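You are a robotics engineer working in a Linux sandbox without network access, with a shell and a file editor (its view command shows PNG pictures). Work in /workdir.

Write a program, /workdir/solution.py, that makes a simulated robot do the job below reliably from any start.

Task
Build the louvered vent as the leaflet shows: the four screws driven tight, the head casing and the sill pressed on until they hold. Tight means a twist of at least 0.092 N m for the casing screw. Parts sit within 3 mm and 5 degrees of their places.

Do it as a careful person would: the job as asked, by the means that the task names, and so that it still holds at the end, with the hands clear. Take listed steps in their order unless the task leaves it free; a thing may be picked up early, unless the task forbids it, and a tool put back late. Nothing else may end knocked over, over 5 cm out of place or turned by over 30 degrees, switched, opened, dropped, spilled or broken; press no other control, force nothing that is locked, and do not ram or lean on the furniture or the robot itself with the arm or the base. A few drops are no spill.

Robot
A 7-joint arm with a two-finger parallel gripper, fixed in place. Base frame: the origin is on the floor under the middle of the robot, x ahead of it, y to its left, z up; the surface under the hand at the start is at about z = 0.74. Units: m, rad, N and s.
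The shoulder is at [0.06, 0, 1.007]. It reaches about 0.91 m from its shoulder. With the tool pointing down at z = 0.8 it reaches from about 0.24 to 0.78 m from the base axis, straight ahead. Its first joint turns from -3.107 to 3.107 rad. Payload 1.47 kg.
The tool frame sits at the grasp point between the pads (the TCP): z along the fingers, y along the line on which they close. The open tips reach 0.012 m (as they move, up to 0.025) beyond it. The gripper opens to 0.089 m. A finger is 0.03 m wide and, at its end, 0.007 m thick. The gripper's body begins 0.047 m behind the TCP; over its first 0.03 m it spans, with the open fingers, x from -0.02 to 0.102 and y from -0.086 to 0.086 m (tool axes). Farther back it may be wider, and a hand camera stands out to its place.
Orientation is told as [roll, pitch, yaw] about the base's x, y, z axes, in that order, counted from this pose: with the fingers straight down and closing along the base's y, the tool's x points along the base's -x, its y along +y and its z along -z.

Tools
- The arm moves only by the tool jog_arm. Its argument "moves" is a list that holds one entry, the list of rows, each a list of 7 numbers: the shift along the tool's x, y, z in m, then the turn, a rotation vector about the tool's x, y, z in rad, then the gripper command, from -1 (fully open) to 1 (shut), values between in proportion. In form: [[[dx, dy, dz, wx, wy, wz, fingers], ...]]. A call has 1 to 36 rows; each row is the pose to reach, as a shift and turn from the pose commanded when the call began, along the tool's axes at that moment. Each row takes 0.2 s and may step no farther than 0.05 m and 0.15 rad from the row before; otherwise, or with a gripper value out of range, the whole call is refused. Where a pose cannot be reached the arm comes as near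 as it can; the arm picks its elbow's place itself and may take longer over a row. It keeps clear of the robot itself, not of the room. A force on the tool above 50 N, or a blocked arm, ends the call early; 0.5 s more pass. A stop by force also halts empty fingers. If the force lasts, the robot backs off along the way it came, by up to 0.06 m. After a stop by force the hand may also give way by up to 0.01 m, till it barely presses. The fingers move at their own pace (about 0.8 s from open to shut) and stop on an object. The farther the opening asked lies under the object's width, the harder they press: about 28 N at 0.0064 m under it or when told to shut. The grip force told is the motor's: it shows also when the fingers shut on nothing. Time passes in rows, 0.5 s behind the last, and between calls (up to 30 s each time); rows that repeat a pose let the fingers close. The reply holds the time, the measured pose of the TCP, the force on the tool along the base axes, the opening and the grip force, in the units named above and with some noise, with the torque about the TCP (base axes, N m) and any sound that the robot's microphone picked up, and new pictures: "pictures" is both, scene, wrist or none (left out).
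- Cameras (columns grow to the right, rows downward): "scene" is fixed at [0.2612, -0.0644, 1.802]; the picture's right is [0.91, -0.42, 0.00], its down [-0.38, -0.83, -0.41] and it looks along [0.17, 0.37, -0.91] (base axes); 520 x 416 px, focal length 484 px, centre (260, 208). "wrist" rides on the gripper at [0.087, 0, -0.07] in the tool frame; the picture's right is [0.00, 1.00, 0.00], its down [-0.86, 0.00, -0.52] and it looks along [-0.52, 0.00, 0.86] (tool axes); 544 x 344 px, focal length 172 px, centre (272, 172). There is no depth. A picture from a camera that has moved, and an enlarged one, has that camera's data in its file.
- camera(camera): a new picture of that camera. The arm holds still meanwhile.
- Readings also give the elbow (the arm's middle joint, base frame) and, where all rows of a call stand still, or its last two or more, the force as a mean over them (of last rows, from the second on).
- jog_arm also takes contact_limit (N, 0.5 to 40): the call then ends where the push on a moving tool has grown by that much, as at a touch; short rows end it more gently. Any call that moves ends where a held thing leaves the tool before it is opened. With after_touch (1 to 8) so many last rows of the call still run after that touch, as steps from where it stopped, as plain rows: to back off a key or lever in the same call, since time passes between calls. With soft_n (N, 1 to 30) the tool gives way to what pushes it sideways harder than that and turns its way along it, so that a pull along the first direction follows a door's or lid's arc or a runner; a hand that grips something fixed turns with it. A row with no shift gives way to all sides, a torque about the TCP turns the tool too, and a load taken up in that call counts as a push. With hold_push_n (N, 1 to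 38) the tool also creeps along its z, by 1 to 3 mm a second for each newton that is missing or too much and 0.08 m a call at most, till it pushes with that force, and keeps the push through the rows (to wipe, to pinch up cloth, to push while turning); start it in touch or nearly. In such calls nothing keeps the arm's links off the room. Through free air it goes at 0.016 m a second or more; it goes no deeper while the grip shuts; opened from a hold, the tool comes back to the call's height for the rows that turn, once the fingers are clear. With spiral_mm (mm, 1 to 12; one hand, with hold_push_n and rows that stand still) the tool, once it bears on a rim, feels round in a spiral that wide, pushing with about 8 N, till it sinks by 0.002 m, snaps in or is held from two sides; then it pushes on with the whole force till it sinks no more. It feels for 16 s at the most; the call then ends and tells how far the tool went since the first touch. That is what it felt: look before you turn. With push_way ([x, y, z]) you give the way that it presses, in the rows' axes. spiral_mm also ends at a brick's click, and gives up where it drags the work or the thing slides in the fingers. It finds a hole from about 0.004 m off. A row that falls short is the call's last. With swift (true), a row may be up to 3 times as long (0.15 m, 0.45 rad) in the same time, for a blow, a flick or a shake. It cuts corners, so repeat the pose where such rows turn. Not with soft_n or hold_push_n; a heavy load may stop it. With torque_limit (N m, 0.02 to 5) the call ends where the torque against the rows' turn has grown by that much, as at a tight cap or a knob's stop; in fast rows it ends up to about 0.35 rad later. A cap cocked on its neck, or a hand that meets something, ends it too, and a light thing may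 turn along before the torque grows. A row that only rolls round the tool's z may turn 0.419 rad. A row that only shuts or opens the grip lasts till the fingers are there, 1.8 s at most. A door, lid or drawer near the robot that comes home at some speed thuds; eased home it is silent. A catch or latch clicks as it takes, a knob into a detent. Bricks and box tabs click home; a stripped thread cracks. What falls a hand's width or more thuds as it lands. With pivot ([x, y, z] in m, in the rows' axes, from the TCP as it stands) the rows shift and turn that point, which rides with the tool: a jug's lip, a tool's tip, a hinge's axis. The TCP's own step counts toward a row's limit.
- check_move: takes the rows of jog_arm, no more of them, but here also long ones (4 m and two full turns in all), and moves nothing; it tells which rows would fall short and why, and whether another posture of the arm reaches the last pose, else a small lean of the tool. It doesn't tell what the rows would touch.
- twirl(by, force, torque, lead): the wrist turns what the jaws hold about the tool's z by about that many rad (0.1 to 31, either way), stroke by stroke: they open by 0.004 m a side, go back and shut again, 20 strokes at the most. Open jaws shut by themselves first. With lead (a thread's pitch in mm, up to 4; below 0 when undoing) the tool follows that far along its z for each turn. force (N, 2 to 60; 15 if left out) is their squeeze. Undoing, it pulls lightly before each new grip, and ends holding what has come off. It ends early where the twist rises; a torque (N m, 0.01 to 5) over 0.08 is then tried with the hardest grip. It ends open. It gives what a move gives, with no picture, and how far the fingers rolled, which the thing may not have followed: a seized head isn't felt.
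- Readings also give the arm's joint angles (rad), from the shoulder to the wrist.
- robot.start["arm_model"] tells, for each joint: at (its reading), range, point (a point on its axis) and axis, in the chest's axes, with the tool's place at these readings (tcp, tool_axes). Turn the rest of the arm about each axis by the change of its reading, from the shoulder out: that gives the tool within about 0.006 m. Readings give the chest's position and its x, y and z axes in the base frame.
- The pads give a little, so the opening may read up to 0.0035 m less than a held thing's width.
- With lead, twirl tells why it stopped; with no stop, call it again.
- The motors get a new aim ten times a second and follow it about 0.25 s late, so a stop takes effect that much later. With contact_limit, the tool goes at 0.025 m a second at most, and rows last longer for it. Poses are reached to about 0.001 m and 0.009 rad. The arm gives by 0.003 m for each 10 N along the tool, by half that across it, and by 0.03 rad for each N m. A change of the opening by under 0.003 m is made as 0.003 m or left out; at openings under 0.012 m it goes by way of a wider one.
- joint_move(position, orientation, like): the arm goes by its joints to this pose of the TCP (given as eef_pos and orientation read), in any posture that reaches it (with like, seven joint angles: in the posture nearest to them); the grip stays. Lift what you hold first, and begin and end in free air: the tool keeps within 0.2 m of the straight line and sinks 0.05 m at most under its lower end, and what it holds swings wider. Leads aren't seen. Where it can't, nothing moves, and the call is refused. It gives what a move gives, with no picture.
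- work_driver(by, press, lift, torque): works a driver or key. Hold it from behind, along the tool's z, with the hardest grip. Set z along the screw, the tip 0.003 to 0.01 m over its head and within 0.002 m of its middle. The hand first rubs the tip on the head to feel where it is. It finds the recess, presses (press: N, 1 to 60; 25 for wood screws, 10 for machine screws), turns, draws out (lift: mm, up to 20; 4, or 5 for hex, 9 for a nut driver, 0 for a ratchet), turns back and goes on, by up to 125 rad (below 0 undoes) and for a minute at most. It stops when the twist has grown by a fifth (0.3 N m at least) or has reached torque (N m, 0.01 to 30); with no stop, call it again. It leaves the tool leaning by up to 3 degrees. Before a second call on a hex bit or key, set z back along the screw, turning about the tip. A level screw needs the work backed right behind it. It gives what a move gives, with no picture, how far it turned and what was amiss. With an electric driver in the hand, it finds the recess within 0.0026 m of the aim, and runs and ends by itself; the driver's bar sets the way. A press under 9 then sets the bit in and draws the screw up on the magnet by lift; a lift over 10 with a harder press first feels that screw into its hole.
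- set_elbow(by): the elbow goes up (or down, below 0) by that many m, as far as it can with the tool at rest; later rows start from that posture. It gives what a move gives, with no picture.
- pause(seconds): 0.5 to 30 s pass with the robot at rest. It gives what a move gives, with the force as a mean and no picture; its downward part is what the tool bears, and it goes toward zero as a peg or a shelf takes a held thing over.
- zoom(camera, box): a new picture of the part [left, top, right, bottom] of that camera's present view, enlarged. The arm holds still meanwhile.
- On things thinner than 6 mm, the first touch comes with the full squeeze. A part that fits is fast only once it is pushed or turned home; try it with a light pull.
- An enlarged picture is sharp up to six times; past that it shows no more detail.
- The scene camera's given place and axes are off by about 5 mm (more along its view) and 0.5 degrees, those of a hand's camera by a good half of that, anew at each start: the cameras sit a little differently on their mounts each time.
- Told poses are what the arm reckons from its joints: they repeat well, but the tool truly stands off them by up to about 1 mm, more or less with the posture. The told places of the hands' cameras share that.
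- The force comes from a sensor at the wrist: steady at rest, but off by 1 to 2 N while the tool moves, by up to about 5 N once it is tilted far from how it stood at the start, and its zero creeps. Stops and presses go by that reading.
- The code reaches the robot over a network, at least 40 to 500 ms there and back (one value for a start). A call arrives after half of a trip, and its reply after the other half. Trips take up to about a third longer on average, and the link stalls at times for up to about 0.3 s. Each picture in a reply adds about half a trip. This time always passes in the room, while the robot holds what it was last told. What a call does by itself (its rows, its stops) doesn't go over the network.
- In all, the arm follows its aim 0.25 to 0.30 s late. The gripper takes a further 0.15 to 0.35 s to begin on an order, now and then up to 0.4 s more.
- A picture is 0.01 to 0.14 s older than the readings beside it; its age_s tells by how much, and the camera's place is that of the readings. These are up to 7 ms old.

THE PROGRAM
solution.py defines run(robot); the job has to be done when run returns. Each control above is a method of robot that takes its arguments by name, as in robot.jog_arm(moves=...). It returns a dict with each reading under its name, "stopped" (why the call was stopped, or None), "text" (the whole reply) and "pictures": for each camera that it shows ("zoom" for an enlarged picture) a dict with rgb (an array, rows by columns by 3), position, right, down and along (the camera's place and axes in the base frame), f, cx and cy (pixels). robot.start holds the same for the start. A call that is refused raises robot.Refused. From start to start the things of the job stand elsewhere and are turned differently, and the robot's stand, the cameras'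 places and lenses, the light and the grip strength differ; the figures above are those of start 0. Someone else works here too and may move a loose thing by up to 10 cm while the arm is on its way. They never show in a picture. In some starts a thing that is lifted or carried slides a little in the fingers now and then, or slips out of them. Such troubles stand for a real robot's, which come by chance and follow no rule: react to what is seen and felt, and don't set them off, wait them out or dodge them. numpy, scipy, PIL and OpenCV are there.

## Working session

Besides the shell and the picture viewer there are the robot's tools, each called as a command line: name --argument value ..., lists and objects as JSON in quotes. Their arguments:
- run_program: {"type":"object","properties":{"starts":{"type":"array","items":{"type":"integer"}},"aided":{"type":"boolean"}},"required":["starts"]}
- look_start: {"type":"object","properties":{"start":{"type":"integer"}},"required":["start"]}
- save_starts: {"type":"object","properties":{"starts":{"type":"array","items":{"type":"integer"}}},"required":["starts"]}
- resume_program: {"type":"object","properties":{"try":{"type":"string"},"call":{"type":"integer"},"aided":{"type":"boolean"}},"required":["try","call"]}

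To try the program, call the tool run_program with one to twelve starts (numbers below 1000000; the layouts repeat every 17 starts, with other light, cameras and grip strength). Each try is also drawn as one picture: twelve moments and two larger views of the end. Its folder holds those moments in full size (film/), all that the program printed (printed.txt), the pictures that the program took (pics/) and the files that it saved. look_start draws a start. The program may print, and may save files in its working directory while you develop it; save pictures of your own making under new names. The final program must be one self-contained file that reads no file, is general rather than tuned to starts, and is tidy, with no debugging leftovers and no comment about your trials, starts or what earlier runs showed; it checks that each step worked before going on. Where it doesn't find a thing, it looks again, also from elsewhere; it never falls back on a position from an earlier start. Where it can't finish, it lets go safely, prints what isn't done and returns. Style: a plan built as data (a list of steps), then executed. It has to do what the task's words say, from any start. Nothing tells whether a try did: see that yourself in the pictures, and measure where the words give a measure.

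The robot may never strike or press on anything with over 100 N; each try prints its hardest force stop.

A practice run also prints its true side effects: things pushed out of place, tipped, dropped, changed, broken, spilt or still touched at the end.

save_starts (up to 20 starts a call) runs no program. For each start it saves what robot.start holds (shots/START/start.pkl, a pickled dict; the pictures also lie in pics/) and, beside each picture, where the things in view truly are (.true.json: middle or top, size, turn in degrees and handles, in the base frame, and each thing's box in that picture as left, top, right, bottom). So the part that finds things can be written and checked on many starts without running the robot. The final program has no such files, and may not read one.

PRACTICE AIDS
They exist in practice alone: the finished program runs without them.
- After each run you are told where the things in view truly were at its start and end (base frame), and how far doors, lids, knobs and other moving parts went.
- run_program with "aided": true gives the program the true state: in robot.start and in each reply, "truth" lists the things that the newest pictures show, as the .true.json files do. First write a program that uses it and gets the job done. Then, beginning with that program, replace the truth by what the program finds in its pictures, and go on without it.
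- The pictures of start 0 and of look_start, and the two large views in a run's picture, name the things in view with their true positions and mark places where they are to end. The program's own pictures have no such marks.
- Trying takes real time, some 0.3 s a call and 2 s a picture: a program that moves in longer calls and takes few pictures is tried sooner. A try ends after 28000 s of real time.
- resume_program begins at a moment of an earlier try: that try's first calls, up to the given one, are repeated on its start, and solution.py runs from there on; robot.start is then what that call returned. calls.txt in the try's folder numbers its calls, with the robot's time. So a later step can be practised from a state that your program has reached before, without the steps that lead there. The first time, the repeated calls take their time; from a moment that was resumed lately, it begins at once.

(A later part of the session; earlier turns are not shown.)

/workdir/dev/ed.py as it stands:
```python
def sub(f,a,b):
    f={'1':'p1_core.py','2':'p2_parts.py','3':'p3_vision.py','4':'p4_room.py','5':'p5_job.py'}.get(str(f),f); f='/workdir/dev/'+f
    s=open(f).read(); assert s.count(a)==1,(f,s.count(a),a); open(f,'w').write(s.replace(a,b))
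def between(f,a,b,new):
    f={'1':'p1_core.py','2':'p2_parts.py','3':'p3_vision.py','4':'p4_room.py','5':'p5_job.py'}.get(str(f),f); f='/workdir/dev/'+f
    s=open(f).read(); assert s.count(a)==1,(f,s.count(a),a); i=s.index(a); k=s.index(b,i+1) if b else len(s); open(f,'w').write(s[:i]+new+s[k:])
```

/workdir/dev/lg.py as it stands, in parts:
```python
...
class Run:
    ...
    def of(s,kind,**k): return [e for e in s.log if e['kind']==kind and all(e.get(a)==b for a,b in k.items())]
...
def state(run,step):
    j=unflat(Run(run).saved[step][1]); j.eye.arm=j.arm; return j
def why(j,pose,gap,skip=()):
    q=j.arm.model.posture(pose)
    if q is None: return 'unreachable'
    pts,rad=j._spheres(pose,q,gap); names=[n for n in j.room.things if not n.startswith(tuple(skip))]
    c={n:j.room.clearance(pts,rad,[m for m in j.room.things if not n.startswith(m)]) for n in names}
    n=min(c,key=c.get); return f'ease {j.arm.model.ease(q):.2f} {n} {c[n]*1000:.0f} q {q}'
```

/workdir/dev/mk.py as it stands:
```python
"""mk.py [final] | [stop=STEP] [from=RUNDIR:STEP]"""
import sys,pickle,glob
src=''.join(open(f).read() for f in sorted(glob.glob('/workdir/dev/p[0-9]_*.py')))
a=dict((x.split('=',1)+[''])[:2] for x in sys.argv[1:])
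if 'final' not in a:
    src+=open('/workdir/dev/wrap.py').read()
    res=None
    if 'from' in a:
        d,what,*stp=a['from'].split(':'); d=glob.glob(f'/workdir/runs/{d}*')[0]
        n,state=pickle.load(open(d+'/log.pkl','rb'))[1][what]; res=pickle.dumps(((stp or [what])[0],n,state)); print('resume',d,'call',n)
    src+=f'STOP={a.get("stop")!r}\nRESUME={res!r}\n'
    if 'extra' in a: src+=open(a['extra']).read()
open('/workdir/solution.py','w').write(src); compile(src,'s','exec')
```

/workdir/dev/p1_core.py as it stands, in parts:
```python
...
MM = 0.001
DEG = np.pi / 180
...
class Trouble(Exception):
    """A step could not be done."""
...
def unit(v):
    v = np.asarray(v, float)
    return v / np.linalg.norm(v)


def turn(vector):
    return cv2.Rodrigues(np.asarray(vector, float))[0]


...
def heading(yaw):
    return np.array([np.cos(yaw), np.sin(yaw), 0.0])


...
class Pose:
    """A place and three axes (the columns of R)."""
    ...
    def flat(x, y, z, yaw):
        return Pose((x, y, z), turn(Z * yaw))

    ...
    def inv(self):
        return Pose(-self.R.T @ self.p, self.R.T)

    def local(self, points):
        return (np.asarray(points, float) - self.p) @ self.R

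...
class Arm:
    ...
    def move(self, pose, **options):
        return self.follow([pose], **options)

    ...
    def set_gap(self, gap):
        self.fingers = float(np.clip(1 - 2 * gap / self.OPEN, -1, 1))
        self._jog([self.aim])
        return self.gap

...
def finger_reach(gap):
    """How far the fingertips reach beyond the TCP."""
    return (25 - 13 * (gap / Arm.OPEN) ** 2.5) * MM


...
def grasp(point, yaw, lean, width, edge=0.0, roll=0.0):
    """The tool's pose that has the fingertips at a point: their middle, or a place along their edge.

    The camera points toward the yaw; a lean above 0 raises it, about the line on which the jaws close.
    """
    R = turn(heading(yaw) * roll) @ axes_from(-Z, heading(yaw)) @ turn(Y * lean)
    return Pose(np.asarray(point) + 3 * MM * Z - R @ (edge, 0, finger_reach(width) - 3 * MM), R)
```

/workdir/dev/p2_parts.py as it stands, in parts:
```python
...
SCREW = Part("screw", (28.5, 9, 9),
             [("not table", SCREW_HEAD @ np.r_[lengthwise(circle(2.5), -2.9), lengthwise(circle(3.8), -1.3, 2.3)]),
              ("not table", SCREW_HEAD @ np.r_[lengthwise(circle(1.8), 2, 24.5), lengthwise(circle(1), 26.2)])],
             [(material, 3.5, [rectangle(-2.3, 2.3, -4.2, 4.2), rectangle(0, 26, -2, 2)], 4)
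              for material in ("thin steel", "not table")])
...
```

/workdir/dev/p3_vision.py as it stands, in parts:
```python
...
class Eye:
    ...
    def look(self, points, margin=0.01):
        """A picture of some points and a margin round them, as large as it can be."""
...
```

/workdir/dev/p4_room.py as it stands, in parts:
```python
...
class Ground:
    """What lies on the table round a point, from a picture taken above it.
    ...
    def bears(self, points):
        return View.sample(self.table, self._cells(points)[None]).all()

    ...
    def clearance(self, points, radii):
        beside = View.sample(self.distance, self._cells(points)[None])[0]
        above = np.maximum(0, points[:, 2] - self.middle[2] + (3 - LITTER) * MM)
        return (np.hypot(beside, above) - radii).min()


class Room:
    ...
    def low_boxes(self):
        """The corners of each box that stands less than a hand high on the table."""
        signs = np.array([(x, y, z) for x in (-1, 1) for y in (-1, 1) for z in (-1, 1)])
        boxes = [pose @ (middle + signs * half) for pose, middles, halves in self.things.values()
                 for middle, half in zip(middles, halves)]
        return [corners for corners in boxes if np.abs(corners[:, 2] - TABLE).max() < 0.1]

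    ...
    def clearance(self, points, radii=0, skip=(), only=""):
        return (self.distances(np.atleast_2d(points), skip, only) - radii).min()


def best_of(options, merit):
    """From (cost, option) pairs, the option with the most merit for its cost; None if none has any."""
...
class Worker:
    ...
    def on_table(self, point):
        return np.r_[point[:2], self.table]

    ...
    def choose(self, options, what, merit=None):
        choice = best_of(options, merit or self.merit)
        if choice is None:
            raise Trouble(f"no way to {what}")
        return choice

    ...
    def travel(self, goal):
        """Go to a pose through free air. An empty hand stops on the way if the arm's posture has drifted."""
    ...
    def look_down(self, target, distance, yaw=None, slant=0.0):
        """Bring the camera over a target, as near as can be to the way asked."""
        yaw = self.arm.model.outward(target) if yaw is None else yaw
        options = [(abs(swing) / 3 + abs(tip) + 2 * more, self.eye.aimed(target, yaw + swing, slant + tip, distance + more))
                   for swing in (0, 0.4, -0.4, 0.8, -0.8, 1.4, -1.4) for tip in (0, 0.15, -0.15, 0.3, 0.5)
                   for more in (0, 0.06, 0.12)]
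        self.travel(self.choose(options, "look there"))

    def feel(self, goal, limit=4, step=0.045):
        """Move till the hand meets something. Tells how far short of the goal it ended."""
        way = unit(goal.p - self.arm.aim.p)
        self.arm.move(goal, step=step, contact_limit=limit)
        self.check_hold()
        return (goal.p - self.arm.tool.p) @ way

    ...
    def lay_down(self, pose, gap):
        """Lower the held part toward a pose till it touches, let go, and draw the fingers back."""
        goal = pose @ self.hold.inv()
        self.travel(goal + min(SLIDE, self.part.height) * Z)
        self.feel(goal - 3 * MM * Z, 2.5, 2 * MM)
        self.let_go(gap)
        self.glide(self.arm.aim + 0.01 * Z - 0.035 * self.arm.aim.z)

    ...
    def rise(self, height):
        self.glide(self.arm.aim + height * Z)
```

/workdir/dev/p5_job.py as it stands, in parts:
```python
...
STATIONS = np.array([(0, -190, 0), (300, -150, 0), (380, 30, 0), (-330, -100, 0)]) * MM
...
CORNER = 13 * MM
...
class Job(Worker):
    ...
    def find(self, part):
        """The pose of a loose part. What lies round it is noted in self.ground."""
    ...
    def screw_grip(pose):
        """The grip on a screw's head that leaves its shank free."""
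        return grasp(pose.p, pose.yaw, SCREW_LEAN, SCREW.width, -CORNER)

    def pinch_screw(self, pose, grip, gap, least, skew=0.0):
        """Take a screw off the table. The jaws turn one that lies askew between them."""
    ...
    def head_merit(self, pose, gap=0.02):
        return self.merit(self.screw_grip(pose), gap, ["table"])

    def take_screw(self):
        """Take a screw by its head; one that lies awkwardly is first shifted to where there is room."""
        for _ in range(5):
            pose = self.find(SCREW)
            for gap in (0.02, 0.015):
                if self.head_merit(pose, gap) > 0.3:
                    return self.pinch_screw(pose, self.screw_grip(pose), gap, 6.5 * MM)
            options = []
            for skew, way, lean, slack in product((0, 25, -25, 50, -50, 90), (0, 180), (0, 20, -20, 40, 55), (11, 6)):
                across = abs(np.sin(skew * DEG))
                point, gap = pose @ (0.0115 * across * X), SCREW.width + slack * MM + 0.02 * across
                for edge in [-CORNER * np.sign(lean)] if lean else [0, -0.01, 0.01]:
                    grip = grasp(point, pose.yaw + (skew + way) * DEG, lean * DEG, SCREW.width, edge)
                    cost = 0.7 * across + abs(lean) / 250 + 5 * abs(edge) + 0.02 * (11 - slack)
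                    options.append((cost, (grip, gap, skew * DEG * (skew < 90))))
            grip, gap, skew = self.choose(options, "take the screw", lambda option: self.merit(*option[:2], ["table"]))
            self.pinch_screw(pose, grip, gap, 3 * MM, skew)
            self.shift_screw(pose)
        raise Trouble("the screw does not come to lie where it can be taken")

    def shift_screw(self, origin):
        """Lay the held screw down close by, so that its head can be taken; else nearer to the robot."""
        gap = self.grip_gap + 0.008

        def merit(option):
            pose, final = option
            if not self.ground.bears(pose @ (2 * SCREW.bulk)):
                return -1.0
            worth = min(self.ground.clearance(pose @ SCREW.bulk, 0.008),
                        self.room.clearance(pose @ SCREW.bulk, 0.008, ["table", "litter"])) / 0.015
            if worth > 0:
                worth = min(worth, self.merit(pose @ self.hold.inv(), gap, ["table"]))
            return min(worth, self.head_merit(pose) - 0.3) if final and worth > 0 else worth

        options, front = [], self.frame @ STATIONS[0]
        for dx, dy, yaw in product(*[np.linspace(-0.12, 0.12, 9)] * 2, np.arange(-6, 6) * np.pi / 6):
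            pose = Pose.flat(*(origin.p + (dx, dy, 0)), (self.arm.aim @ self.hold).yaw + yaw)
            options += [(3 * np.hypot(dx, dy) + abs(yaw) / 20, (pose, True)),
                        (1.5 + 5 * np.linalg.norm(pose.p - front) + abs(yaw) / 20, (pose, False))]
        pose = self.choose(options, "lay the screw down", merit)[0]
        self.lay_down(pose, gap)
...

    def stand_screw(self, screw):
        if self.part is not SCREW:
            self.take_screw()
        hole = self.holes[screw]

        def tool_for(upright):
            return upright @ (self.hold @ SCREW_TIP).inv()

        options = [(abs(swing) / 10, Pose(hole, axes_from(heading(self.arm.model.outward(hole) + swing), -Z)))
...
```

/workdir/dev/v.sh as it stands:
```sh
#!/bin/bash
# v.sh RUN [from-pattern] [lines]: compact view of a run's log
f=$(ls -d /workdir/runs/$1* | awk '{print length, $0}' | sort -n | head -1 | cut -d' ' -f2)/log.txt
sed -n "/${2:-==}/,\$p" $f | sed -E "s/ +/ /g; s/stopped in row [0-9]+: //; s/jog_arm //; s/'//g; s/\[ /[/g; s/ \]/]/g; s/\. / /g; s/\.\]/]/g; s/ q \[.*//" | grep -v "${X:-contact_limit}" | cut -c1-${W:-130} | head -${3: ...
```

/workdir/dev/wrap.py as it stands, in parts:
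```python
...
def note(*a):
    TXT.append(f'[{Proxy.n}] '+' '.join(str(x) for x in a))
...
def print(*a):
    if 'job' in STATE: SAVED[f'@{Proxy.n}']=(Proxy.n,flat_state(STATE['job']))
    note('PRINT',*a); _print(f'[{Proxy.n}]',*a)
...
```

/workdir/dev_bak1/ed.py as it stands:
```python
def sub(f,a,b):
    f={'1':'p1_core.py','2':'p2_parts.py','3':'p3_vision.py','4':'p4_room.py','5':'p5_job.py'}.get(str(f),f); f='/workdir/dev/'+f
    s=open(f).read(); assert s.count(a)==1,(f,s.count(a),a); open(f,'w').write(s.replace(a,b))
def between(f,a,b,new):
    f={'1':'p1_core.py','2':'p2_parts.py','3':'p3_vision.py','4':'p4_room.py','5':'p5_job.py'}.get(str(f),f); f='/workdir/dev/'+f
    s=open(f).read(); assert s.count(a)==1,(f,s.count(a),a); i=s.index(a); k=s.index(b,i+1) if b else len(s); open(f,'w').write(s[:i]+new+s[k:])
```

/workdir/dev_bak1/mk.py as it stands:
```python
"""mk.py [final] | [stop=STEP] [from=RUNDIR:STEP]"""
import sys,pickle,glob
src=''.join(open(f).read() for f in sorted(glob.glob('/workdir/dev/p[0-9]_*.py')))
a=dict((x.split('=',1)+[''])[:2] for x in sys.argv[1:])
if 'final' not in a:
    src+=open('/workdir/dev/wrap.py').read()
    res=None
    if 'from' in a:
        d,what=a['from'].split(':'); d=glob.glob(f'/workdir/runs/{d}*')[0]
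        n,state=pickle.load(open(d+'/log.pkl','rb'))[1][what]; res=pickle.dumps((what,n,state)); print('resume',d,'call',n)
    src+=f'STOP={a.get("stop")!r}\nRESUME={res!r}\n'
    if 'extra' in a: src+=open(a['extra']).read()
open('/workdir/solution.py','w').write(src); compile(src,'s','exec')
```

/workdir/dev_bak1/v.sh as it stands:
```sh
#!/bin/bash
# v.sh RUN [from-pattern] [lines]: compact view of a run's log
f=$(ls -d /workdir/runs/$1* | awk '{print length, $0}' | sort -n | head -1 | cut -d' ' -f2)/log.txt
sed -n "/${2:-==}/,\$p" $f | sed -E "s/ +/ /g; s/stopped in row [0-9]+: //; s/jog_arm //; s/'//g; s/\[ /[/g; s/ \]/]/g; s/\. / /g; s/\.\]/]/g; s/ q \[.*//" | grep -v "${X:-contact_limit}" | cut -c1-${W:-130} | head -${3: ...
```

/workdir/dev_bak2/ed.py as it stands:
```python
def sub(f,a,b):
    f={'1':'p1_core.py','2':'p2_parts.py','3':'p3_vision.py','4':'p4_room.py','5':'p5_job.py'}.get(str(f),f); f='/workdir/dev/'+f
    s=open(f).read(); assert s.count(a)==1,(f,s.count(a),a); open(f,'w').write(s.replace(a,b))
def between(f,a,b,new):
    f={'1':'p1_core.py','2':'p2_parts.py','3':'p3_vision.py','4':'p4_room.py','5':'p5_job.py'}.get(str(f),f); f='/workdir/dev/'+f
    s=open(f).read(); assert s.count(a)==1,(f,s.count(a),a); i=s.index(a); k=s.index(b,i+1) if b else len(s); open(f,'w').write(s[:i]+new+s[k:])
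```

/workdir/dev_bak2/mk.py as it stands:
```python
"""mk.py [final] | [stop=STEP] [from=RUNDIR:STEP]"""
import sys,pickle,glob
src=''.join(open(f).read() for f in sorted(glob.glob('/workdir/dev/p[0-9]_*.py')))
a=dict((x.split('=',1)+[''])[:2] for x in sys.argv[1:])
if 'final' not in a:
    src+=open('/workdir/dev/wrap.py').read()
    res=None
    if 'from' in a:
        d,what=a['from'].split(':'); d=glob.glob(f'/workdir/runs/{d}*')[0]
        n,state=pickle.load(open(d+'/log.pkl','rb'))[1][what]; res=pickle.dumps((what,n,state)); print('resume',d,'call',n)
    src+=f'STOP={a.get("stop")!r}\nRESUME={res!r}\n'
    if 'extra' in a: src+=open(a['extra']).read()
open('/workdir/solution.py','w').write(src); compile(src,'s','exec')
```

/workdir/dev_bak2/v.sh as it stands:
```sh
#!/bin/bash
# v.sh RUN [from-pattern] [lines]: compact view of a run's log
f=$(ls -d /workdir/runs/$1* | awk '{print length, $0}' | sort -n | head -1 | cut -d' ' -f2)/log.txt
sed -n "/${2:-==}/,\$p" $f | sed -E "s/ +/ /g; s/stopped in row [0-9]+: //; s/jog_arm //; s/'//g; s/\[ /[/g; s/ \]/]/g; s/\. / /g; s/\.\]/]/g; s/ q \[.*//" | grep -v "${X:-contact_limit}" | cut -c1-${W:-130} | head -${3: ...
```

```bash
cd /workdir/dev && cat > e_.py <<'E'
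from ed import *
between(5,"    def take_screw(self):","    def stand_screw(self, screw):",'''    def take_screw(self):
        """Take a screw by its head; one that lies awkwardly is first shifted to where there is room."""
        for _ in range(5):
            pose = self.find(SCREW)
            for gap in (0.02, 0.015):
                if self.head_merit(pose, gap) > 0.3:
                    return self.pinch_screw(pose, self.screw_grip(pose), gap, 6.5 * MM)
            options = []
            for skew, way, lean, slack in product((0, 25, -25, 50, -50, 90), (0, 180), (0, 20, -20, 40, 55), (11, 6)):
                across = abs(np.sin(skew * DEG))
                point, gap = pose @ (0.0115 * across * X), SCREW.width + slack * MM + 0.02 * across
                for edge in [-CORNER * np.sign(lean)] if lean else [0, -0.01, 0.01]:
                    grip = grasp(point, pose.yaw + (skew + way) * DEG, lean * DEG, SCREW.width, edge)
                    cost = 0.7 * across + abs(lean) / 250 + 5 * abs(edge) + 0.02 * (11 - slack)
                    options.append((cost, (grip, gap, skew * DEG * (skew < 90))))
            choice = best_of(options, lambda option: self.merit(*option[:2], ["table"]))
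            if choice is None:
                self.sweep_screw(pose)
            else:
                self.shift_screw(pose, *choice)
        raise Trouble("the screw does not come to lie where it can be taken")

    def room_to_lie(self, pose):
        """The merit of a pose on the table for a screw."""
        if not self.ground.bears(pose @ (2 * SCREW.bulk)):
            return -1.0
        return min(self.ground.clearance(pose @ SCREW.bulk, 0.008),
                   self.room.clearance(pose @ SCREW.bulk, 0.008, ["table", "litter"])) / 0.015

    def bed_for_screw(self, held, hold, gap):
        """A pose on the ground in view where a screw can be laid down and then be taken by its head, or None."""
        def merit(pose):
            worth = self.room_to_lie(pose)
            if worth > 0:
                worth = min(worth, self.merit(pose @ hold.inv(), gap, ["table"]))
            return min(worth, self.head_merit(pose) - 0.3) if worth > 0 else worth

        middle, options = self.on_table(self.ground.middle), []
        for dx, dy, yaw in product(*[np.linspace(-0.12, 0.12, 9)] * 2, np.arange(-6, 6) * np.pi / 6):
            pose = Pose.flat(*(middle + (dx, dy, 0)), held.yaw + yaw)
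            options.append((3 * np.hypot(dx, dy) + abs(yaw) / 20, pose))
        return best_of(options, merit)

    def shift_screw(self, pose, grip, gap, skew):
        """Take a screw as it lies and lay it down better: close by, or else in front of the frame."""
        held, here = Pose(pose.p, turn(Z * skew) @ pose.R), self.ground
        bed = self.bed_for_screw(held, grip.inv() @ held, gap)
        if bed is None:
            front = self.frame @ (STATIONS[0] + 0.1 * X)
            self.look_down(front, 0.33)
            self.ground = Ground(self.eye.look(front, Ground.SPAN), front, self.room.low_boxes())
            bed = self.bed_for_screw(held, grip.inv() @ held, gap)
        if bed is None:
            self.ground = here
            return self.sweep_screw(pose)
        there, self.ground = self.ground, here
        self.pinch_screw(pose, grip, gap, 3 * MM, skew)
        self.ground = there
        self.lay_down(bed, min(gap, self.grip_gap + 0.008))
        self.leads[SCREW].insert(0, bed.p)

    def sweep_screw(self, pose):
        """Push a screw toward the front of the frame with the edge of the shut fingers."""
        def merit(option):
            start, shift = option
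            worth = min(self.room_to_lie(pose + share * shift) for share in (0.5, 0.75, 1))
            for share in (0, 0.25, 0.5, 0.75, 1):
                if worth > 0:
                    worth = min(worth, self.merit(start + share * shift, MM, ["table"], 6 * MM))
            return worth

        middle, options = self.on_table(pose @ SCREW.middle), []
        for yaw, roll, side, far in product(np.arange(24) * 15, (0, 15, 30, 40), (1, -1), (0.12, 0.08, 0.05)):
            way, heel = heading(yaw * DEG), 8 * MM * np.sin(roll * DEG) * Z
            start = grasp(middle - 0.03 * way + heel, (yaw + 90 * side) * DEG, 0, 0, roll=side * roll * DEG)
            gain = far * way @ unit(self.frame @ STATIONS[0] - middle)
            options.append((roll / 100 - 8 * gain, (start, far * way)))
        start, shift = self.choose(options, "take or shift the screw", merit)
        note("   SWEEP", self.frame.R.T @ shift * 1000, self.frame.R.T @ start.z, merit((start, shift)))
        self.arm.set_gap(0)
        self.travel(start + 0.015 * Z)
        self.feel(start - 3 * MM * Z, 2, 2 * MM)
        self.arm.move(self.arm.aim + MM * Z)
        self.feel(self.arm.aim + shift, 5)
        self.leads[SCREW].insert(0, self.on_table(self.arm.tool @ (finger_reach(0) * Z) + 0.02 * unit(shift)))
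        self.rise(0.03)

''')
E
python3 e_.py && cat > t46.py <<'E'
exec(open('/workdir/dev/off.py').read())
for yaw in (0,):
  for side in (1,-1):
    g=grasp((0,0,0),(yaw+90*side)*DEG,0,0,roll=side*30*DEG); print(side,g.z)
E
python3 t46.py; ls -d ../runs/*start4*; grep -n "^\[.*==" ../runs/$(ls ../runs | grep start4 | tail -1)/log.txt | tail -3
```

```text
1 [-0.5  0.  -0.9]
-1 [-0.5 -0.  -0.9]
../runs/022_start4
../runs/033_start4
../runs/036_start4
../runs/037_start4
../runs/039_start4
192:[333] == stand screw 2 t 636.0
204:[354] == stand screw 3 t 676.4
227:[393] == stand screw 4 t 747.0
```

```bash
cd /workdir/dev && python3 mk.py
```

```text
(no output)
```

run_program --starts '[15,4,2,12,13,14]' --aided true

```text
start 15: the program ran to its end; ended at 536 s after 307 calls; force stops 0; side effects: none; picture: runs/055_start15/film.png
truly, at the start (base frame, m): louver slat middle [0.328, 0.2, 0.774], turned 0.0 degrees; louver slat middle [0.356, 0.2, 0.774], turned 0.0 degrees; louver slat middle [0.384, 0.2, 0.774], turned 0.0 degrees; louver slat middle [0.412, 0.2, 0.774], turned 0.0 degrees; louver slat middle [0.44, 0.2, 0.774], turned 0.0 degrees; louver slat middle [0.468, 0.2, 0.774], turned 0.0 degrees; louver slat middle [0.496, 0.2, 0.774], turned 0.0 degrees; louver slat middle [0.524, 0.2, 0.774], turned 0.0 degrees; louver slat middle [0.552, 0.2, 0.774], turned 0.0 degrees; side casing middle [0.289, -0.032, 0.746], turned -87.0 degrees; side casing middle [0.379, -0.128, 0.746], turned -95.0 degrees; head casing middle [0.363, -0.357, 0.755], turned -79.0 degrees; dark sill middle [0.38, -0.43, 0.753], turned -90.0 degrees; casing screw middle [0.267, -0.505, 0.743], turned 129.0 degrees; casing screw middle [0.289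, -0.561, 0.743], turned -105.0 degrees; casing screw middle [0.463, -0.465, 0.743], turned -110.0 degrees
truly, at the end (base frame, m): louver slat middle [0.506, 0.013, 0.767], turned 90.0 degrees; louver slat middle [0.505, -0.211, 0.767], turned 90.0 degrees; louver slat middle [0.505, -0.183, 0.767], turned 90.0 degrees; louver slat middle [0.505, -0.155, 0.767], turned 90.0 degrees; louver slat middle [0.505, -0.127, 0.767], turned -90.0 degrees; louver slat middle [0.505, -0.099, 0.767], turned -90.0 degrees; louver slat middle [0.505, -0.071, 0.767], turned -90.0 degrees; louver slat middle [0.505, -0.043, 0.767], turned -90.0 degrees; louver slat middle [0.505, -0.015, 0.767], turned -90.0 degrees; side casing middle [0.579, -0.1, 0.796], turned -90.0 degrees; side casing middle [0.379, -0.128, 0.746], turned -95.0 degrees; head casing middle [0.363, -0.357, 0.755], turned -79.0 degrees; dark sill middle [0.38, -0.43, 0.753], turned -90.0 degrees; casing screw middle [0.267, -0.505, 0.743], turned 129.0 degrees; casing screw middle [0.289, -0.561, 0.743], turned -105.0 degrees; casing screw middle [0.463, -0.465, 0.743], turned -110.0 degrees
truly, parts that move: way bar (green end pushed in: it drives in; red: o slides from -5 (shut) to 5 (open) mm: 5 at the start, 5 to 5 on the way, 5 at the end
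[260] near side casing: no way to take the side casing
[267] near side casing: no way to take the side casing
[273] near side casing: no way to take the side casing
[280] near side casing: no way to take the side casing
[286] near side casing: no way to take the side casing
[293] near side casing: no way to take the side casing
[299] near side casing: no way to take the side casing
[306] near side casing: no way to take the side casing
[307] Not done: near side casing and the steps after it

start 4: the program ran to its end; ended at 1242 s after 697 calls; force stops 0; side effects: none; picture: runs/055_start4/film.png
truly, at the start (base frame, m): louver slat middle [0.126, 0.409, 0.774], turned 45.0 degrees; louver slat middle [0.146, 0.428, 0.774], turned 45.0 degrees; louver slat middle [0.166, 0.448, 0.774], turned 45.0 degrees; louver slat middle [0.185, 0.468, 0.774], turned 45.0 degrees; louver slat middle [0.205, 0.488, 0.774], turned 45.0 degrees; louver slat middle [0.225, 0.508, 0.774], turned 45.0 degrees; louver slat middle [0.245, 0.527, 0.774], turned 45.0 degrees; louver slat middle [0.265, 0.547, 0.774], turned 45.0 degrees; louver slat middle [0.284, 0.567, 0.774], turned 45.0 degrees; side casing middle [0.31, 0.173, 0.746], turned -39.0 degrees; side casing middle [0.379, 0.218, 0.746], turned -45.0 degrees; head casing middle [0.54, 0.049, 0.755], turned 116.0 degrees; dark sill middle [0.633, -0.005, 0.753], turned -37.0 degrees
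truly, at the end (base frame, m): louver slat middle [0.385, 0.402, 0.767], turned -45.0 degrees; louver slat middle [0.542, 0.243, 0.767], turned -45.0 degrees; louver slat middle [0.522, 0.262, 0.767], turned -45.0 degrees; louver slat middle [0.503, 0.283, 0.767], turned -45.0 degrees; louver slat middle [0.483, 0.303, 0.767], turned -45.0 degrees; louver slat middle [0.463, 0.322, 0.767], turned -45.0 degrees; louver slat middle [0.444, 0.342, 0.767], turned -45.0 degrees; louver slat middle [0.424, 0.362, 0.767], turned -45.0 degrees; louver slat middle [0.404, 0.382, 0.767], turned -45.0 degrees; side casing middle [0.412, 0.27, 0.796], turned -45.0 degrees; side casing middle [0.516, 0.374, 0.796], turned 135.0 degrees; head casing middle [0.58, 0.205, 0.805], turned -45.0 degrees; dark sill middle [0.353, 0.432, 0.804], turned -45.0 degrees; casing screw middle [0.486, 0.196, 0.793], turned 5.0 degrees; casing screw middle [0.59, 0.3, 0.793], turned 65.0 degrees; casing screw middle [0.442, 0.449, 0.793], turned -55.0 degrees
truly, parts that move: way bar (green end pushed in: it drives in; red: o slides from -5 (shut) to 5 (open) mm: 5 at the start, 5 to 5 on the way, 5 at the end; electric cross screwdriver shaft turns from 0 (shut) to 360 (open) degrees: -0 at the start, -7570.6 to -0 on the way, -7570.6 at the end
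[455] stand screw 4: the screw is no longer where it was
[579] put the driver back: the driver does not go into its stand
[697] The vent is built.

start 2: the program ran to its end; ended at 991 s after 570 calls; force stops 0; side effects: none; picture: runs/055_start2/film.png
truly, at the start (base frame, m): louver slat middle [0.197, 0.479, 0.774], turned 45.0 degrees; louver slat middle [0.216, 0.499, 0.774], turned 45.0 degrees; louver slat middle [0.236, 0.519, 0.774], turned 45.0 degrees; louver slat middle [0.256, 0.539, 0.774], turned 45.0 degrees; louver slat middle [0.276, 0.559, 0.774], turned 45.0 degrees; louver slat middle [0.296, 0.578, 0.774], turned 45.0 degrees; louver slat middle [0.315, 0.598, 0.774], turned 45.0 degrees; louver slat middle [0.335, 0.618, 0.774], turned 45.0 degrees; louver slat middle [0.355, 0.638, 0.774], turned 45.0 degrees; side casing middle [0.376, 0.235, 0.746], turned -45.0 degrees; side casing middle [0.365, 0.328, 0.746], turned -50.0 degrees; head casing middle [0.704, 0.172, 0.755], turned -45.0 degrees; dark sill middle [0.744, 0.078, 0.753], turned -50.0 degrees; casing screw middle [0.625, 0.033, 0.743], turned 158.0 degrees; casing screw middle [0.878, 0.094, 0.743], turned 100.0 degrees; vent frame middle [0.534, 0.392, 0.769], turned -45.0 degrees
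truly, at the end (base frame, m): louver slat middle [0.455, 0.472, 0.767], turned -45.0 degrees; louver slat middle [0.613, 0.314, 0.767], turned -45.0 degrees; louver slat middle [0.495, 0.433, 0.767], turned -45.0 degrees; louver slat middle [0.474, 0.452, 0.767], turned -45.0 degrees; side casing middle [0.587, 0.445, 0.796], turned 135.0 degrees; side casing middle [0.482, 0.34, 0.796], turned 135.0 degrees; head casing middle [0.704, 0.172, 0.755], turned -45.0 degrees; dark sill middle [0.744, 0.078, 0.753], turned -50.0 degrees; electric cross screwdriver middle [0.852, 0.286, 0.899], turned -24.0 degrees; way bar (green end pushed in: it drives in; red: o middle [0.85, 0.281, 0.848], slid to 0.005 (shut -0.005, open 0.005); cross screwdriver middle [0.929, 0.252, 0.841], turned -24.0 degrees; electric cross screwdriver shaft middle [0.853, 0.286, 0.795], turned to -0.0 degrees (shut 0.0, open 360.0); tool block middle [0.891, 0.269, 0.775], turned -24.0 degrees; vent frame middle [0.534, 0.393, 0.769], turned -45.0 degrees; vent leaflet middle [0.633, 0.612, 0.873], turned -43.0 degrees
truly, parts that move: way bar (green end pushed in: it drives in; red: o slides from -5 (shut) to 5 (open) mm: 5 at the start, 5 to 5 on the way, 5 at the end; electric cross screwdriver shaft turns from 0 (shut) to 360 (open) degrees: -0 at the start, -0 to -0 on the way, -0 at the end
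[320] stand screw 1: the fingers missed the screw
[506] drive screw 1: the driver is no longer where it was
[515] drive screw 1: the driver is no longer where it was
[524] drive screw 1: the driver is no longer where it was
[533] drive screw 1: the driver is no longer where it was
[542] drive screw 1: the driver is no longer where it was
[551] drive screw 1: the driver is no longer where it was
[560] drive screw 1: the driver is no longer where it was
[569] drive screw 1: the driver is no longer where it was
[570] Not done: drive screw 1 and the steps after it

start 12: the program ran to its end; ended at 1039 s after 553 calls; force stops 0; side effects: none; picture: runs/055_start12/film.png
truly, at the start (base frame, m): louver slat middle [0.161, 0.373, 0.774], turned 45.0 degrees; louver slat middle [0.181, 0.393, 0.774], turned 45.0 degrees; louver slat middle [0.201, 0.413, 0.774], turned 45.0 degrees; louver slat middle [0.221, 0.433, 0.774], turned 45.0 degrees; louver slat middle [0.241, 0.452, 0.774], turned 45.0 degrees; louver slat middle [0.26, 0.472, 0.774], turned 45.0 degrees; louver slat middle [0.28, 0.492, 0.774], turned 45.0 degrees; louver slat middle [0.3, 0.512, 0.774], turned 45.0 degrees; louver slat middle [0.32, 0.532, 0.774], turned 45.0 degrees; side casing middle [0.302, 0.157, 0.746], turned -45.0 degrees; side casing middle [0.439, 0.146, 0.746], turned -42.0 degrees; head casing middle [0.587, -0.011, 0.755], turned -49.0 degrees; dark sill middle [0.643, -0.035, 0.753], turned -45.0 degrees; casing screw middle [0.412, 0.024, 0.743], turned -146.0 degrees; electric cross screwdriver middle [0.7, 0.144, 0.899], turned -37.0 degrees; cross screwdriver middle [0.768, 0.095, 0.841], turned -37.0 degrees
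truly, at the end (base frame, m): louver slat middle [0.419, 0.366, 0.767], turned 135.0 degrees; louver slat middle [0.577, 0.207, 0.767], turned 135.0 degrees; louver slat middle [0.558, 0.227, 0.767], turned -45.0 degrees; louver slat middle [0.538, 0.247, 0.767], turned -45.0 degrees; louver slat middle [0.518, 0.266, 0.767], turned -45.0 degrees; louver slat middle [0.498, 0.287, 0.767], turned -45.0 degrees; louver slat middle [0.479, 0.307, 0.767], turned -45.0 degrees; louver slat middle [0.459, 0.326, 0.767], turned -45.0 degrees; louver slat middle [0.439, 0.346, 0.767], turned -45.0 degrees; side casing middle [0.446, 0.234, 0.796], turned -45.0 degrees; side casing middle [0.551, 0.338, 0.796], turned 135.0 degrees; head casing middle [0.587, -0.011, 0.755], turned -49.0 degrees; dark sill middle [0.643, -0.035, 0.753], turned -45.0 degrees; casing screw middle [0.616, 0.12, 0.743], turned 76.0 degrees; casing screw middle [0.625, 0.265, 0.803], turned 114.0 degrees; casing screw middle [0.372, 0.308, 0.803], turned 66.0 degrees
truly, parts that move: way bar (green end pushed in: it drives in; red: o slides from -5 (shut) to 5 (open) mm: 5 at the start, 5 to 5 on the way, 5 at the end; electric cross screwdriver shaft turns from 0 (shut) to 360 (open) degrees: -0 at the start, -0 to -0 on the way, -0 at the end
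[338] stand screw 2: the fingers missed the screw
[350] stand screw 2: the fingers missed the screw
[362] stand screw 2: the fingers missed the screw
[374] stand screw 2: the fingers missed the screw
[390] stand screw 2: the fingers missed the screw
[395] stand screw 2: no way to take or shift the screw
[481] stand screw 4: no way to take or shift the screw
[491] stand screw 4: no way to take or shift the screw
[501] stand screw 4: no way to take or shift the screw
[513] stand screw 4: no way to take or shift the screw
[523] stand screw 4: no way to take or shift the screw
[528] stand screw 4: no way to take or shift the screw
[540] stand screw 4: no way to take or shift the screw
[552] stand screw 4: no way to take or shift the screw
[553] Not done: stand screw 4 and the steps after it

start 13: the program ran to its end; ended at 542 s after 295 calls; force stops 0; side effects: none; picture: runs/055_start13/film.png
truly, at the start (base frame, m): louver slat middle [0.055, 0.479, 0.774], turned 45.0 degrees; louver slat middle [0.075, 0.499, 0.774], turned 45.0 degrees; louver slat middle [0.095, 0.519, 0.774], turned 45.0 degrees; louver slat middle [0.115, 0.539, 0.774], turned 45.0 degrees; louver slat middle [0.134, 0.559, 0.774], turned 45.0 degrees; louver slat middle [0.154, 0.578, 0.774], turned 45.0 degrees; louver slat middle [0.174, 0.598, 0.774], turned 45.0 degrees; louver slat middle [0.194, 0.618, 0.774], turned 45.0 degrees; louver slat middle [0.214, 0.638, 0.774], turned 45.0 degrees; side casing middle [0.254, 0.204, 0.746], turned -48.0 degrees; side casing middle [0.3, 0.302, 0.746], turned -46.0 degrees; head casing middle [0.48, 0.165, 0.755], turned -45.0 degrees; dark sill middle [0.551, 0.045, 0.753], turned -39.0 degrees; casing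 screw middle [0.452, 0.055, 0.743], turned -36.0 degrees; casing screw middle [0.495, 0.087, 0.743], turned -98.0 degrees; electric cross screwdriver middle [0.629, 0.278, 0.899], turned -55.0 degrees
truly, at the end (base frame, m): louver slat middle [0.313, 0.472, 0.767], turned -45.0 degrees; louver slat middle [0.472, 0.314, 0.767], turned -45.0 degrees; louver slat middle [0.451, 0.334, 0.767], turned -45.0 degrees; louver slat middle [0.432, 0.353, 0.767], turned -45.0 degrees; louver slat middle [0.412, 0.373, 0.767], turned -45.0 degrees; louver slat middle [0.392, 0.393, 0.767], turned -45.0 degrees; louver slat middle [0.373, 0.413, 0.767], turned -45.0 degrees; louver slat middle [0.353, 0.433, 0.767], turned -45.0 degrees; louver slat middle [0.333, 0.453, 0.767], turned -45.0 degrees; side casing middle [0.445, 0.445, 0.796], turned 135.0 degrees; side casing middle [0.3, 0.302, 0.746], turned -46.0 degrees; head casing middle [0.48, 0.165, 0.755], turned -45.0 degrees; dark sill middle [0.551, 0.045, 0.753], turned -39.0 degrees; casing screw middle [0.452, 0.055, 0.743], turned -36.0 degrees; casing screw middle [0.64, 0.02, 0.743], turned 18.0 degrees; casing screw middle [0.618, 0.167, 0.743], turned -78.0 degrees
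truly, parts that move: way bar (green end pushed in: it drives in; red: o slides from -5 (shut) to 5 (open) mm: 5 at the start, 5 to 5 on the way, 5 at the end; electric cross screwdriver shaft turns from 0 (shut) to 360 (open) degrees: -0 at the start, -0 to -0 on the way, -0 at the end
[248] near side casing: no way to take the side casing
[255] near side casing: no way to take the side casing
[261] near side casing: no way to take the side casing
[268] near side casing: no way to take the side casing
[274] near side casing: no way to take the side casing
[281] near side casing: no way to take the side casing
[287] near side casing: no way to take the side casing
[294] near side casing: no way to take the side casing
[295] Not done: near side casing and the steps after it

start 14: the program ran to its end; ended at 443 s after 280 calls; force stops 0; side effects: none; picture: runs/055_start14/film.png
truly, at the start (base frame, m): louver slat middle [0.232, 0.515, 0.774], turned 45.0 degrees; louver slat middle [0.252, 0.535, 0.774], turned 45.0 degrees; louver slat middle [0.272, 0.554, 0.774], turned 45.0 degrees; louver slat middle [0.291, 0.574, 0.774], turned 45.0 degrees; louver slat middle [0.311, 0.594, 0.774], turned 45.0 degrees; louver slat middle [0.331, 0.614, 0.774], turned 45.0 degrees; louver slat middle [0.351, 0.633, 0.774], turned 45.0 degrees; louver slat middle [0.371, 0.653, 0.774], turned 45.0 degrees; louver slat middle [0.39, 0.673, 0.774], turned 45.0 degrees; side casing middle [0.426, 0.254, 0.746], turned -41.0 degrees; side casing middle [0.458, 0.363, 0.746], turned -41.0 degrees; head casing middle [0.659, 0.18, 0.755], turned 154.0 degrees; dark sill middle [0.765, 0.113, 0.753], turned -43.0 degrees; casing screw middle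 [0.867, -0.005, 0.743], turned -97.0 degrees; casing screw middle [0.661, 0.007, 0.743], turned -91.0 degrees; casing screw middle [0.724, -0.026, 0.743], turned 28.0 degrees
truly, at the end (base frame, m): louver slat middle [0.49, 0.508, 0.767], turned -45.0 degrees; louver slat middle [0.648, 0.349, 0.767], turned -45.0 degrees; louver slat middle [0.628, 0.369, 0.767], turned -45.0 degrees; louver slat middle [0.608, 0.388, 0.767], turned -45.0 degrees; louver slat middle [0.588, 0.408, 0.767], turned -45.0 degrees; louver slat middle [0.569, 0.428, 0.767], turned -45.0 degrees; louver slat middle [0.549, 0.448, 0.767], turned -45.0 degrees; louver slat middle [0.53, 0.468, 0.767], turned -45.0 degrees; louver slat middle [0.51, 0.488, 0.767], turned -45.0 degrees; side casing middle [0.426, 0.254, 0.746], turned -41.0 degrees; side casing middle [0.458, 0.363, 0.746], turned -41.0 degrees; head casing middle [0.659, 0.18, 0.755], turned 154.0 degrees; dark sill middle [0.765, 0.113, 0.753], turned -43.0 degrees; casing screw middle [0.867, -0.005, 0.743], turned -97.0 degrees; casing screw middle [0.661, 0.007, 0.743], turned -91.0 degrees; casing screw middle [0.724, -0.026, 0.743], turned 28.0 degrees
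[238] far side casing: no way to take the side casing
[243] far side casing: no way to take the side casing
[250] far side casing: no way to take the side casing
[255] far side casing: no way to take the side casing
[262] far side casing: no way to take the side casing
[267] far side casing: no way to take the side casing
[274] far side casing: no way to take the side casing
[279] far side casing: no way to take the side casing
[280] Not done: far side casing and the steps after it
```

```bash
cd /workdir/dev; cat > t47.py <<'E'
exec(open('/workdir/dev/off.py').read())
for run,step,v in (('055_start15','near side casing',-74),('055_start13','near side casing',-74),('055_start14','far side casing',74)):
    j=state(run,step); r=Run(run); n0=r.saved[step][0]; es=[e for e in r.of('fit',part='side casing') if e['n']>n0]; e=max(es[:2],key=lambda e:e['share']); pose=Pose(*e['out'])
    print(run,j.frame.local(pose.p)*1000,(pose.yaw-j.frame.yaw)/DEG,j.frame.local(j.arm.model.shoulder)*1000,len(es))
    places=[j.frame@Pose.flat(0,v*MM,FRAME_HEIGHT,y) for y in (0,np.pi)]
    for off in (15,40):
      for side in (1,-1):
        for lean in (0,0.3):
            g=grasp(pose@(side*off*MM,0,MM+lean*CORNER),pose.yaw+(side<0)*np.pi,lean,CASING.width); hold=g.inv()@pose
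            print(off,side,lean,why(j,g,0.048,['table','litter']).split(' q')[0],'|',[why(j,p@hold.inv(),0.044,['frame']).split(' q')[0] for p in places])
E
python3 t47.py; W=150 ./v.sh 055_start2 "== drive screw 1" 14; W=150 ./v.sh 055_start12 "== stand screw 2" 24
```

```text
055_start15 [  29.4 -126.8    0. ] -4.3268004948443775 [ -96.6 -444.8  267.3] 22
15 1 0 ease 0.23 frame -7 | ['ease 0.31 litter 21', 'ease 0.30 litter 21']
15 1 0.3 ease 0.22 frame -5 | ['ease 0.29 litter 21', 'ease 0.35 litter 21']
15 -1 0 ease 0.22 frame -7 | ['ease 0.30 litter 21', 'ease 0.31 litter 21']
15 -1 0.3 ease 0.28 frame -5 | ['ease 0.35 litter 21', 'ease 0.29 litter 21']
40 1 0 ease 0.25 frame -6 | ['ease 0.33 litter 21', 'ease 0.29 litter 21']
40 1 0.3 ease 0.23 frame -6 | ['ease 0.30 litter 21', 'ease 0.33 litter 21']
40 -1 0 ease 0.21 frame -7 | ['ease 0.29 litter 21', 'ease 0.33 litter 21']
40 -1 0.3 ease 0.26 frame -6 | ['ease 0.33 litter 21', 'ease 0.30 litter 21']
055_start13 [  -0.5 -130.8    0. ] -1.4671732738386933 [  44.4 -514.   267. ] 22
15 1 0 ease 0.29 frame -6 | ['ease 0.41 litter 21', 'ease 0.41 litter 21']
15 1 0.3 ease 0.34 frame -5 | ['ease 0.44 litter 21', 'ease 0.42 litter 21']
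15 -1 0 ease 0.29 frame -6 | ['ease 0.41 litter 21', 'ease 0.41 litter 21']
15 -1 0.3 ease 0.31 frame -5 | ['ease 0.42 litter 21', 'ease 0.44 litter 21']
40 1 0 ease 0.28 frame -5 | ['ease 0.41 litter 21', 'ease 0.42 litter 21']
40 1 0.3 ease 0.33 frame -5 | ['ease 0.43 litter 21', 'ease 0.42 litter 21']
40 -1 0 ease 0.30 frame -7 | ['ease 0.42 litter 21', 'ease 0.41 litter 21']
40 -1 0.3 ease 0.31 frame -5 | ['ease 0.42 litter 21', 'ease 0.43 litter 21']
055_start14 [ -32.8 -124.1    0. ] 3.5467255700950417 [ -61.  -663.4  266.9] 16
15 1 0 ease 0.52 frame -8 | ['unreachable', 'unreachable']
15 1 0.3 ease 0.56 frame -8 | ['unreachable', 'unreachable']
15 -1 0 ease 0.51 frame -7 | ['unreachable', 'unreachable']
15 -1 0.3 ease 0.64 frame -6 | ['unreachable', 'unreachable']
40 1 0 ease 0.52 frame -9 | ['unreachable', 'unreachable']
40 1 0.3 ease 0.54 frame -8 | ['unreachable', 'unreachable']
40 -1 0 ease 0.51 frame -7 | ['unreachable', 'unreachable']
40 -1 0.3 ease 0.62 frame -8 | ['unreachable', 'unreachable']
[499] == drive screw 1 t 849.5
[501] search not orange [(0.32, 302, 148)]
[502] fit driver share 0.99 at [300.5 149 7.3] d [1.6 0.9 0.3] [0.2 -0.4 -4.4]
[502] search not blue [(0.43, 378, 178)]
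[506] fit driver share 0.94 at [306.9 153.6 4.5] d [2.1 -7.6 -2.8] [-2.3 -0.3 1.1]
[506] PRINT drive screw 1: the driver is no longer where it was
[510] search not orange [(0.32, 301, 148)]
[511] fit driver share 0.99 at [300.6 148.7 7.3] d [0.6 0.4 0.3] [0.2 -0.3 -4.4]
[511] search not blue [(0.44, 378, 178)]
[515] fit driver share 0.96 at [306.1 152.8 4.5] d [1.9 -6.6 -2.8] [-2.2 -0.3 0.9]
[515] PRINT drive screw 1: the driver is no longer where it was
[519] search not orange [(0.33, 301, 148)]
[520] fit driver share 0.99 at [300.6 149 7.3] d [1.2 0.3 0.3] [0.2 -0.4 -4.4]
[520] search not blue [(0.44, 378, 178)]
[325] == stand screw 2 t 656.0
[327] search thin steel [(0.24, 70, -280), (0.21, 39, -280), (0.20, 7, -280)]
[329] search thin steel [(0.43, 199, -53), (0.29, 154, -95), (0.22, 303, -54)]
[330] fit screw share 0.90 at [200.1 -53.5 0] d [0 -1.2 0] [0 0 3.8]
[330] fit screw share 0.47 at [207 -31.5 0] d [-0 -0.2 0] [0 0 3.3]
[334] fit screw share 0.76 at [200 -53.4 0] d [0 0.1 0] [0 0 -0]
[336] feel short 12.1 tcp [208.6 -52.6 34.1]
[338] PRINT stand screw 2: the fingers missed the screw
[341] search thin steel [(0.45, 199, -53), (0.30, 154, -94), (0.24, 208, -24)]
[342] fit screw share 1.00 at [200.1 -53.4 0] d [0.6 -1.3 0] [0 0 4]
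[342] fit screw share 0.47 at [206.8 -31.2 0] d [-0.6 -0.5 0] [0 0 4.8]
[346] fit screw share 0.76 at [200.3 -53.4 0] d [0 -0.2 0] [0 0 -0.2]
[348] feel short 8.9 tcp [209.4 -52.8 30.8]
[350] PRINT stand screw 2: the fingers missed the screw
[353] search thin steel [(0.43, 199, -53), (0.29, 154, -94), (0.22, 303, -54)]
[354] fit screw share 1.00 at [200 -53.4 0] d [-0.5 -0.9 0] [0 0 3.8]
[354] fit screw share 0.47 at [206.9 -31.2 0] d [0.4 -0.6 0] [0 0 4.4]
[358] fit screw share 0.75 at [200.2 -53.4 0] d [0 -0.2 0] [0 0 -0.2]
[360] feel short 9.6 tcp [209.3 -53 31.6]
[362] PRINT stand screw 2: the fingers missed the screw
[365] search thin steel [(0.42, 199, -53), (0.29, 154, -94), (0.22, 303, -54)]
[366] fit screw share 0.86 at [199.8 -53.4 0] d [-0.5 -0.7 0] [0 0 3.9]
[366] fit screw share 0.48 at [206.7 -31.3 0] d [0.4 -0.8 0] [0 0 3.8]
[370] fit screw share 0.71 at [200.2 -53.4 0] d [0.2 -0.4 0] [0 0 -0.4]
```

```bash
cd /workdir/dev && W=150 ./v.sh 055_start12 "^.37[0-9]. PRINT" 26; python3 lg.py 2 055_start12 329 330 331 334
```

```text
[374] PRINT stand screw 2: the fingers missed the screw
[377] search thin steel [(0.44, 199, -53), (0.30, 154, -94), (0.22, 208, -24)]
[378] fit screw share 1.00 at [200 -53.4 0] d [-0.3 -1.1 0] [0 0 3.4]
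[378] fit screw share 0.47 at [207 -31.3 0] d [0.3 -0.4 0] [0 0 3.8]
[384] fit screw share 0.86 at [199.6 -53.6 0] d [-0.3 0.3 0] [0 0 0.1]
[386] feel short 3.6 tcp [206.8 -43.5 28.7]
[388] {} stop: the held thing left the tool; the commanded pose is now the measured one [] F [-0.7, 1.0, 1.7] M [-0.17, -0.14, -0.06] gap 0.0 z 0.7733
[389] shut screw False 34.7 tool z [32 13 -94]
[390] PRINT stand screw 2: the fingers missed the screw
[393] search thin steel [(0.44, 188, -37), (0.29, 154, -94), (0.23, 303, -54)]
[394] fit screw share 0.72 at [189.2 -37.2 0] d [1.2 -0.4 0] [0 0 0.8]
[394] fit screw share 0.41 at [210.3 -33.6 0] d [0.5 0 0] [0 0 1.2]
[395] PRINT stand screw 2: no way to take or shift the screw
[398] search thin steel [(0.47, 493, -183), (0.47, 395, -199), (0.24, 373, -220)]
[399] fit screw share 1.00 at [493.3 -181.9 0] d [0.6 -0.7 0] [0 0 2.2]
[399] fit screw share 0.52 at [488.1 -159.4 0] d [-0.6 -0.3 0] [0 0 2.5]
[404] UNWIND [-1 1.1 0.8 1.3 0.3 1 -1.8] [-0.6 0.9 0 1.2 1 1.3 -2] took 2.0
[406] fit screw share 0.61 at [493.5 -181.9 0] d [-0.1 -0.2 0] [0 0 -0.2]
[408] feel short 4.1 tcp [496.8 -192.2 27.3]
[410] shut screw True 8.7 tool z [-18 80 -57]
[411] TRUTH shut screw d(tool) [-1 -1 1.8] tilt 85 exp 0 dyaw 21 gap 8.7
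[414] TRUTH refit screw d(tool) [-0.1 0.4 2.2] tilt 3 exp 85 dyaw -14 gap 8.7
[416] feel short -1.2 tcp [87 81.9 93.7]
[420] fit screw head share 1.00 at [105.6 73.8 63] d [-0 0.2 0] [0 0 0]
[420] == stand screw 3 t 818.1
[422] search thin steel [(0.48, 395, -199), (0.27, 373, -220), (0.19, 340, -222)]
```

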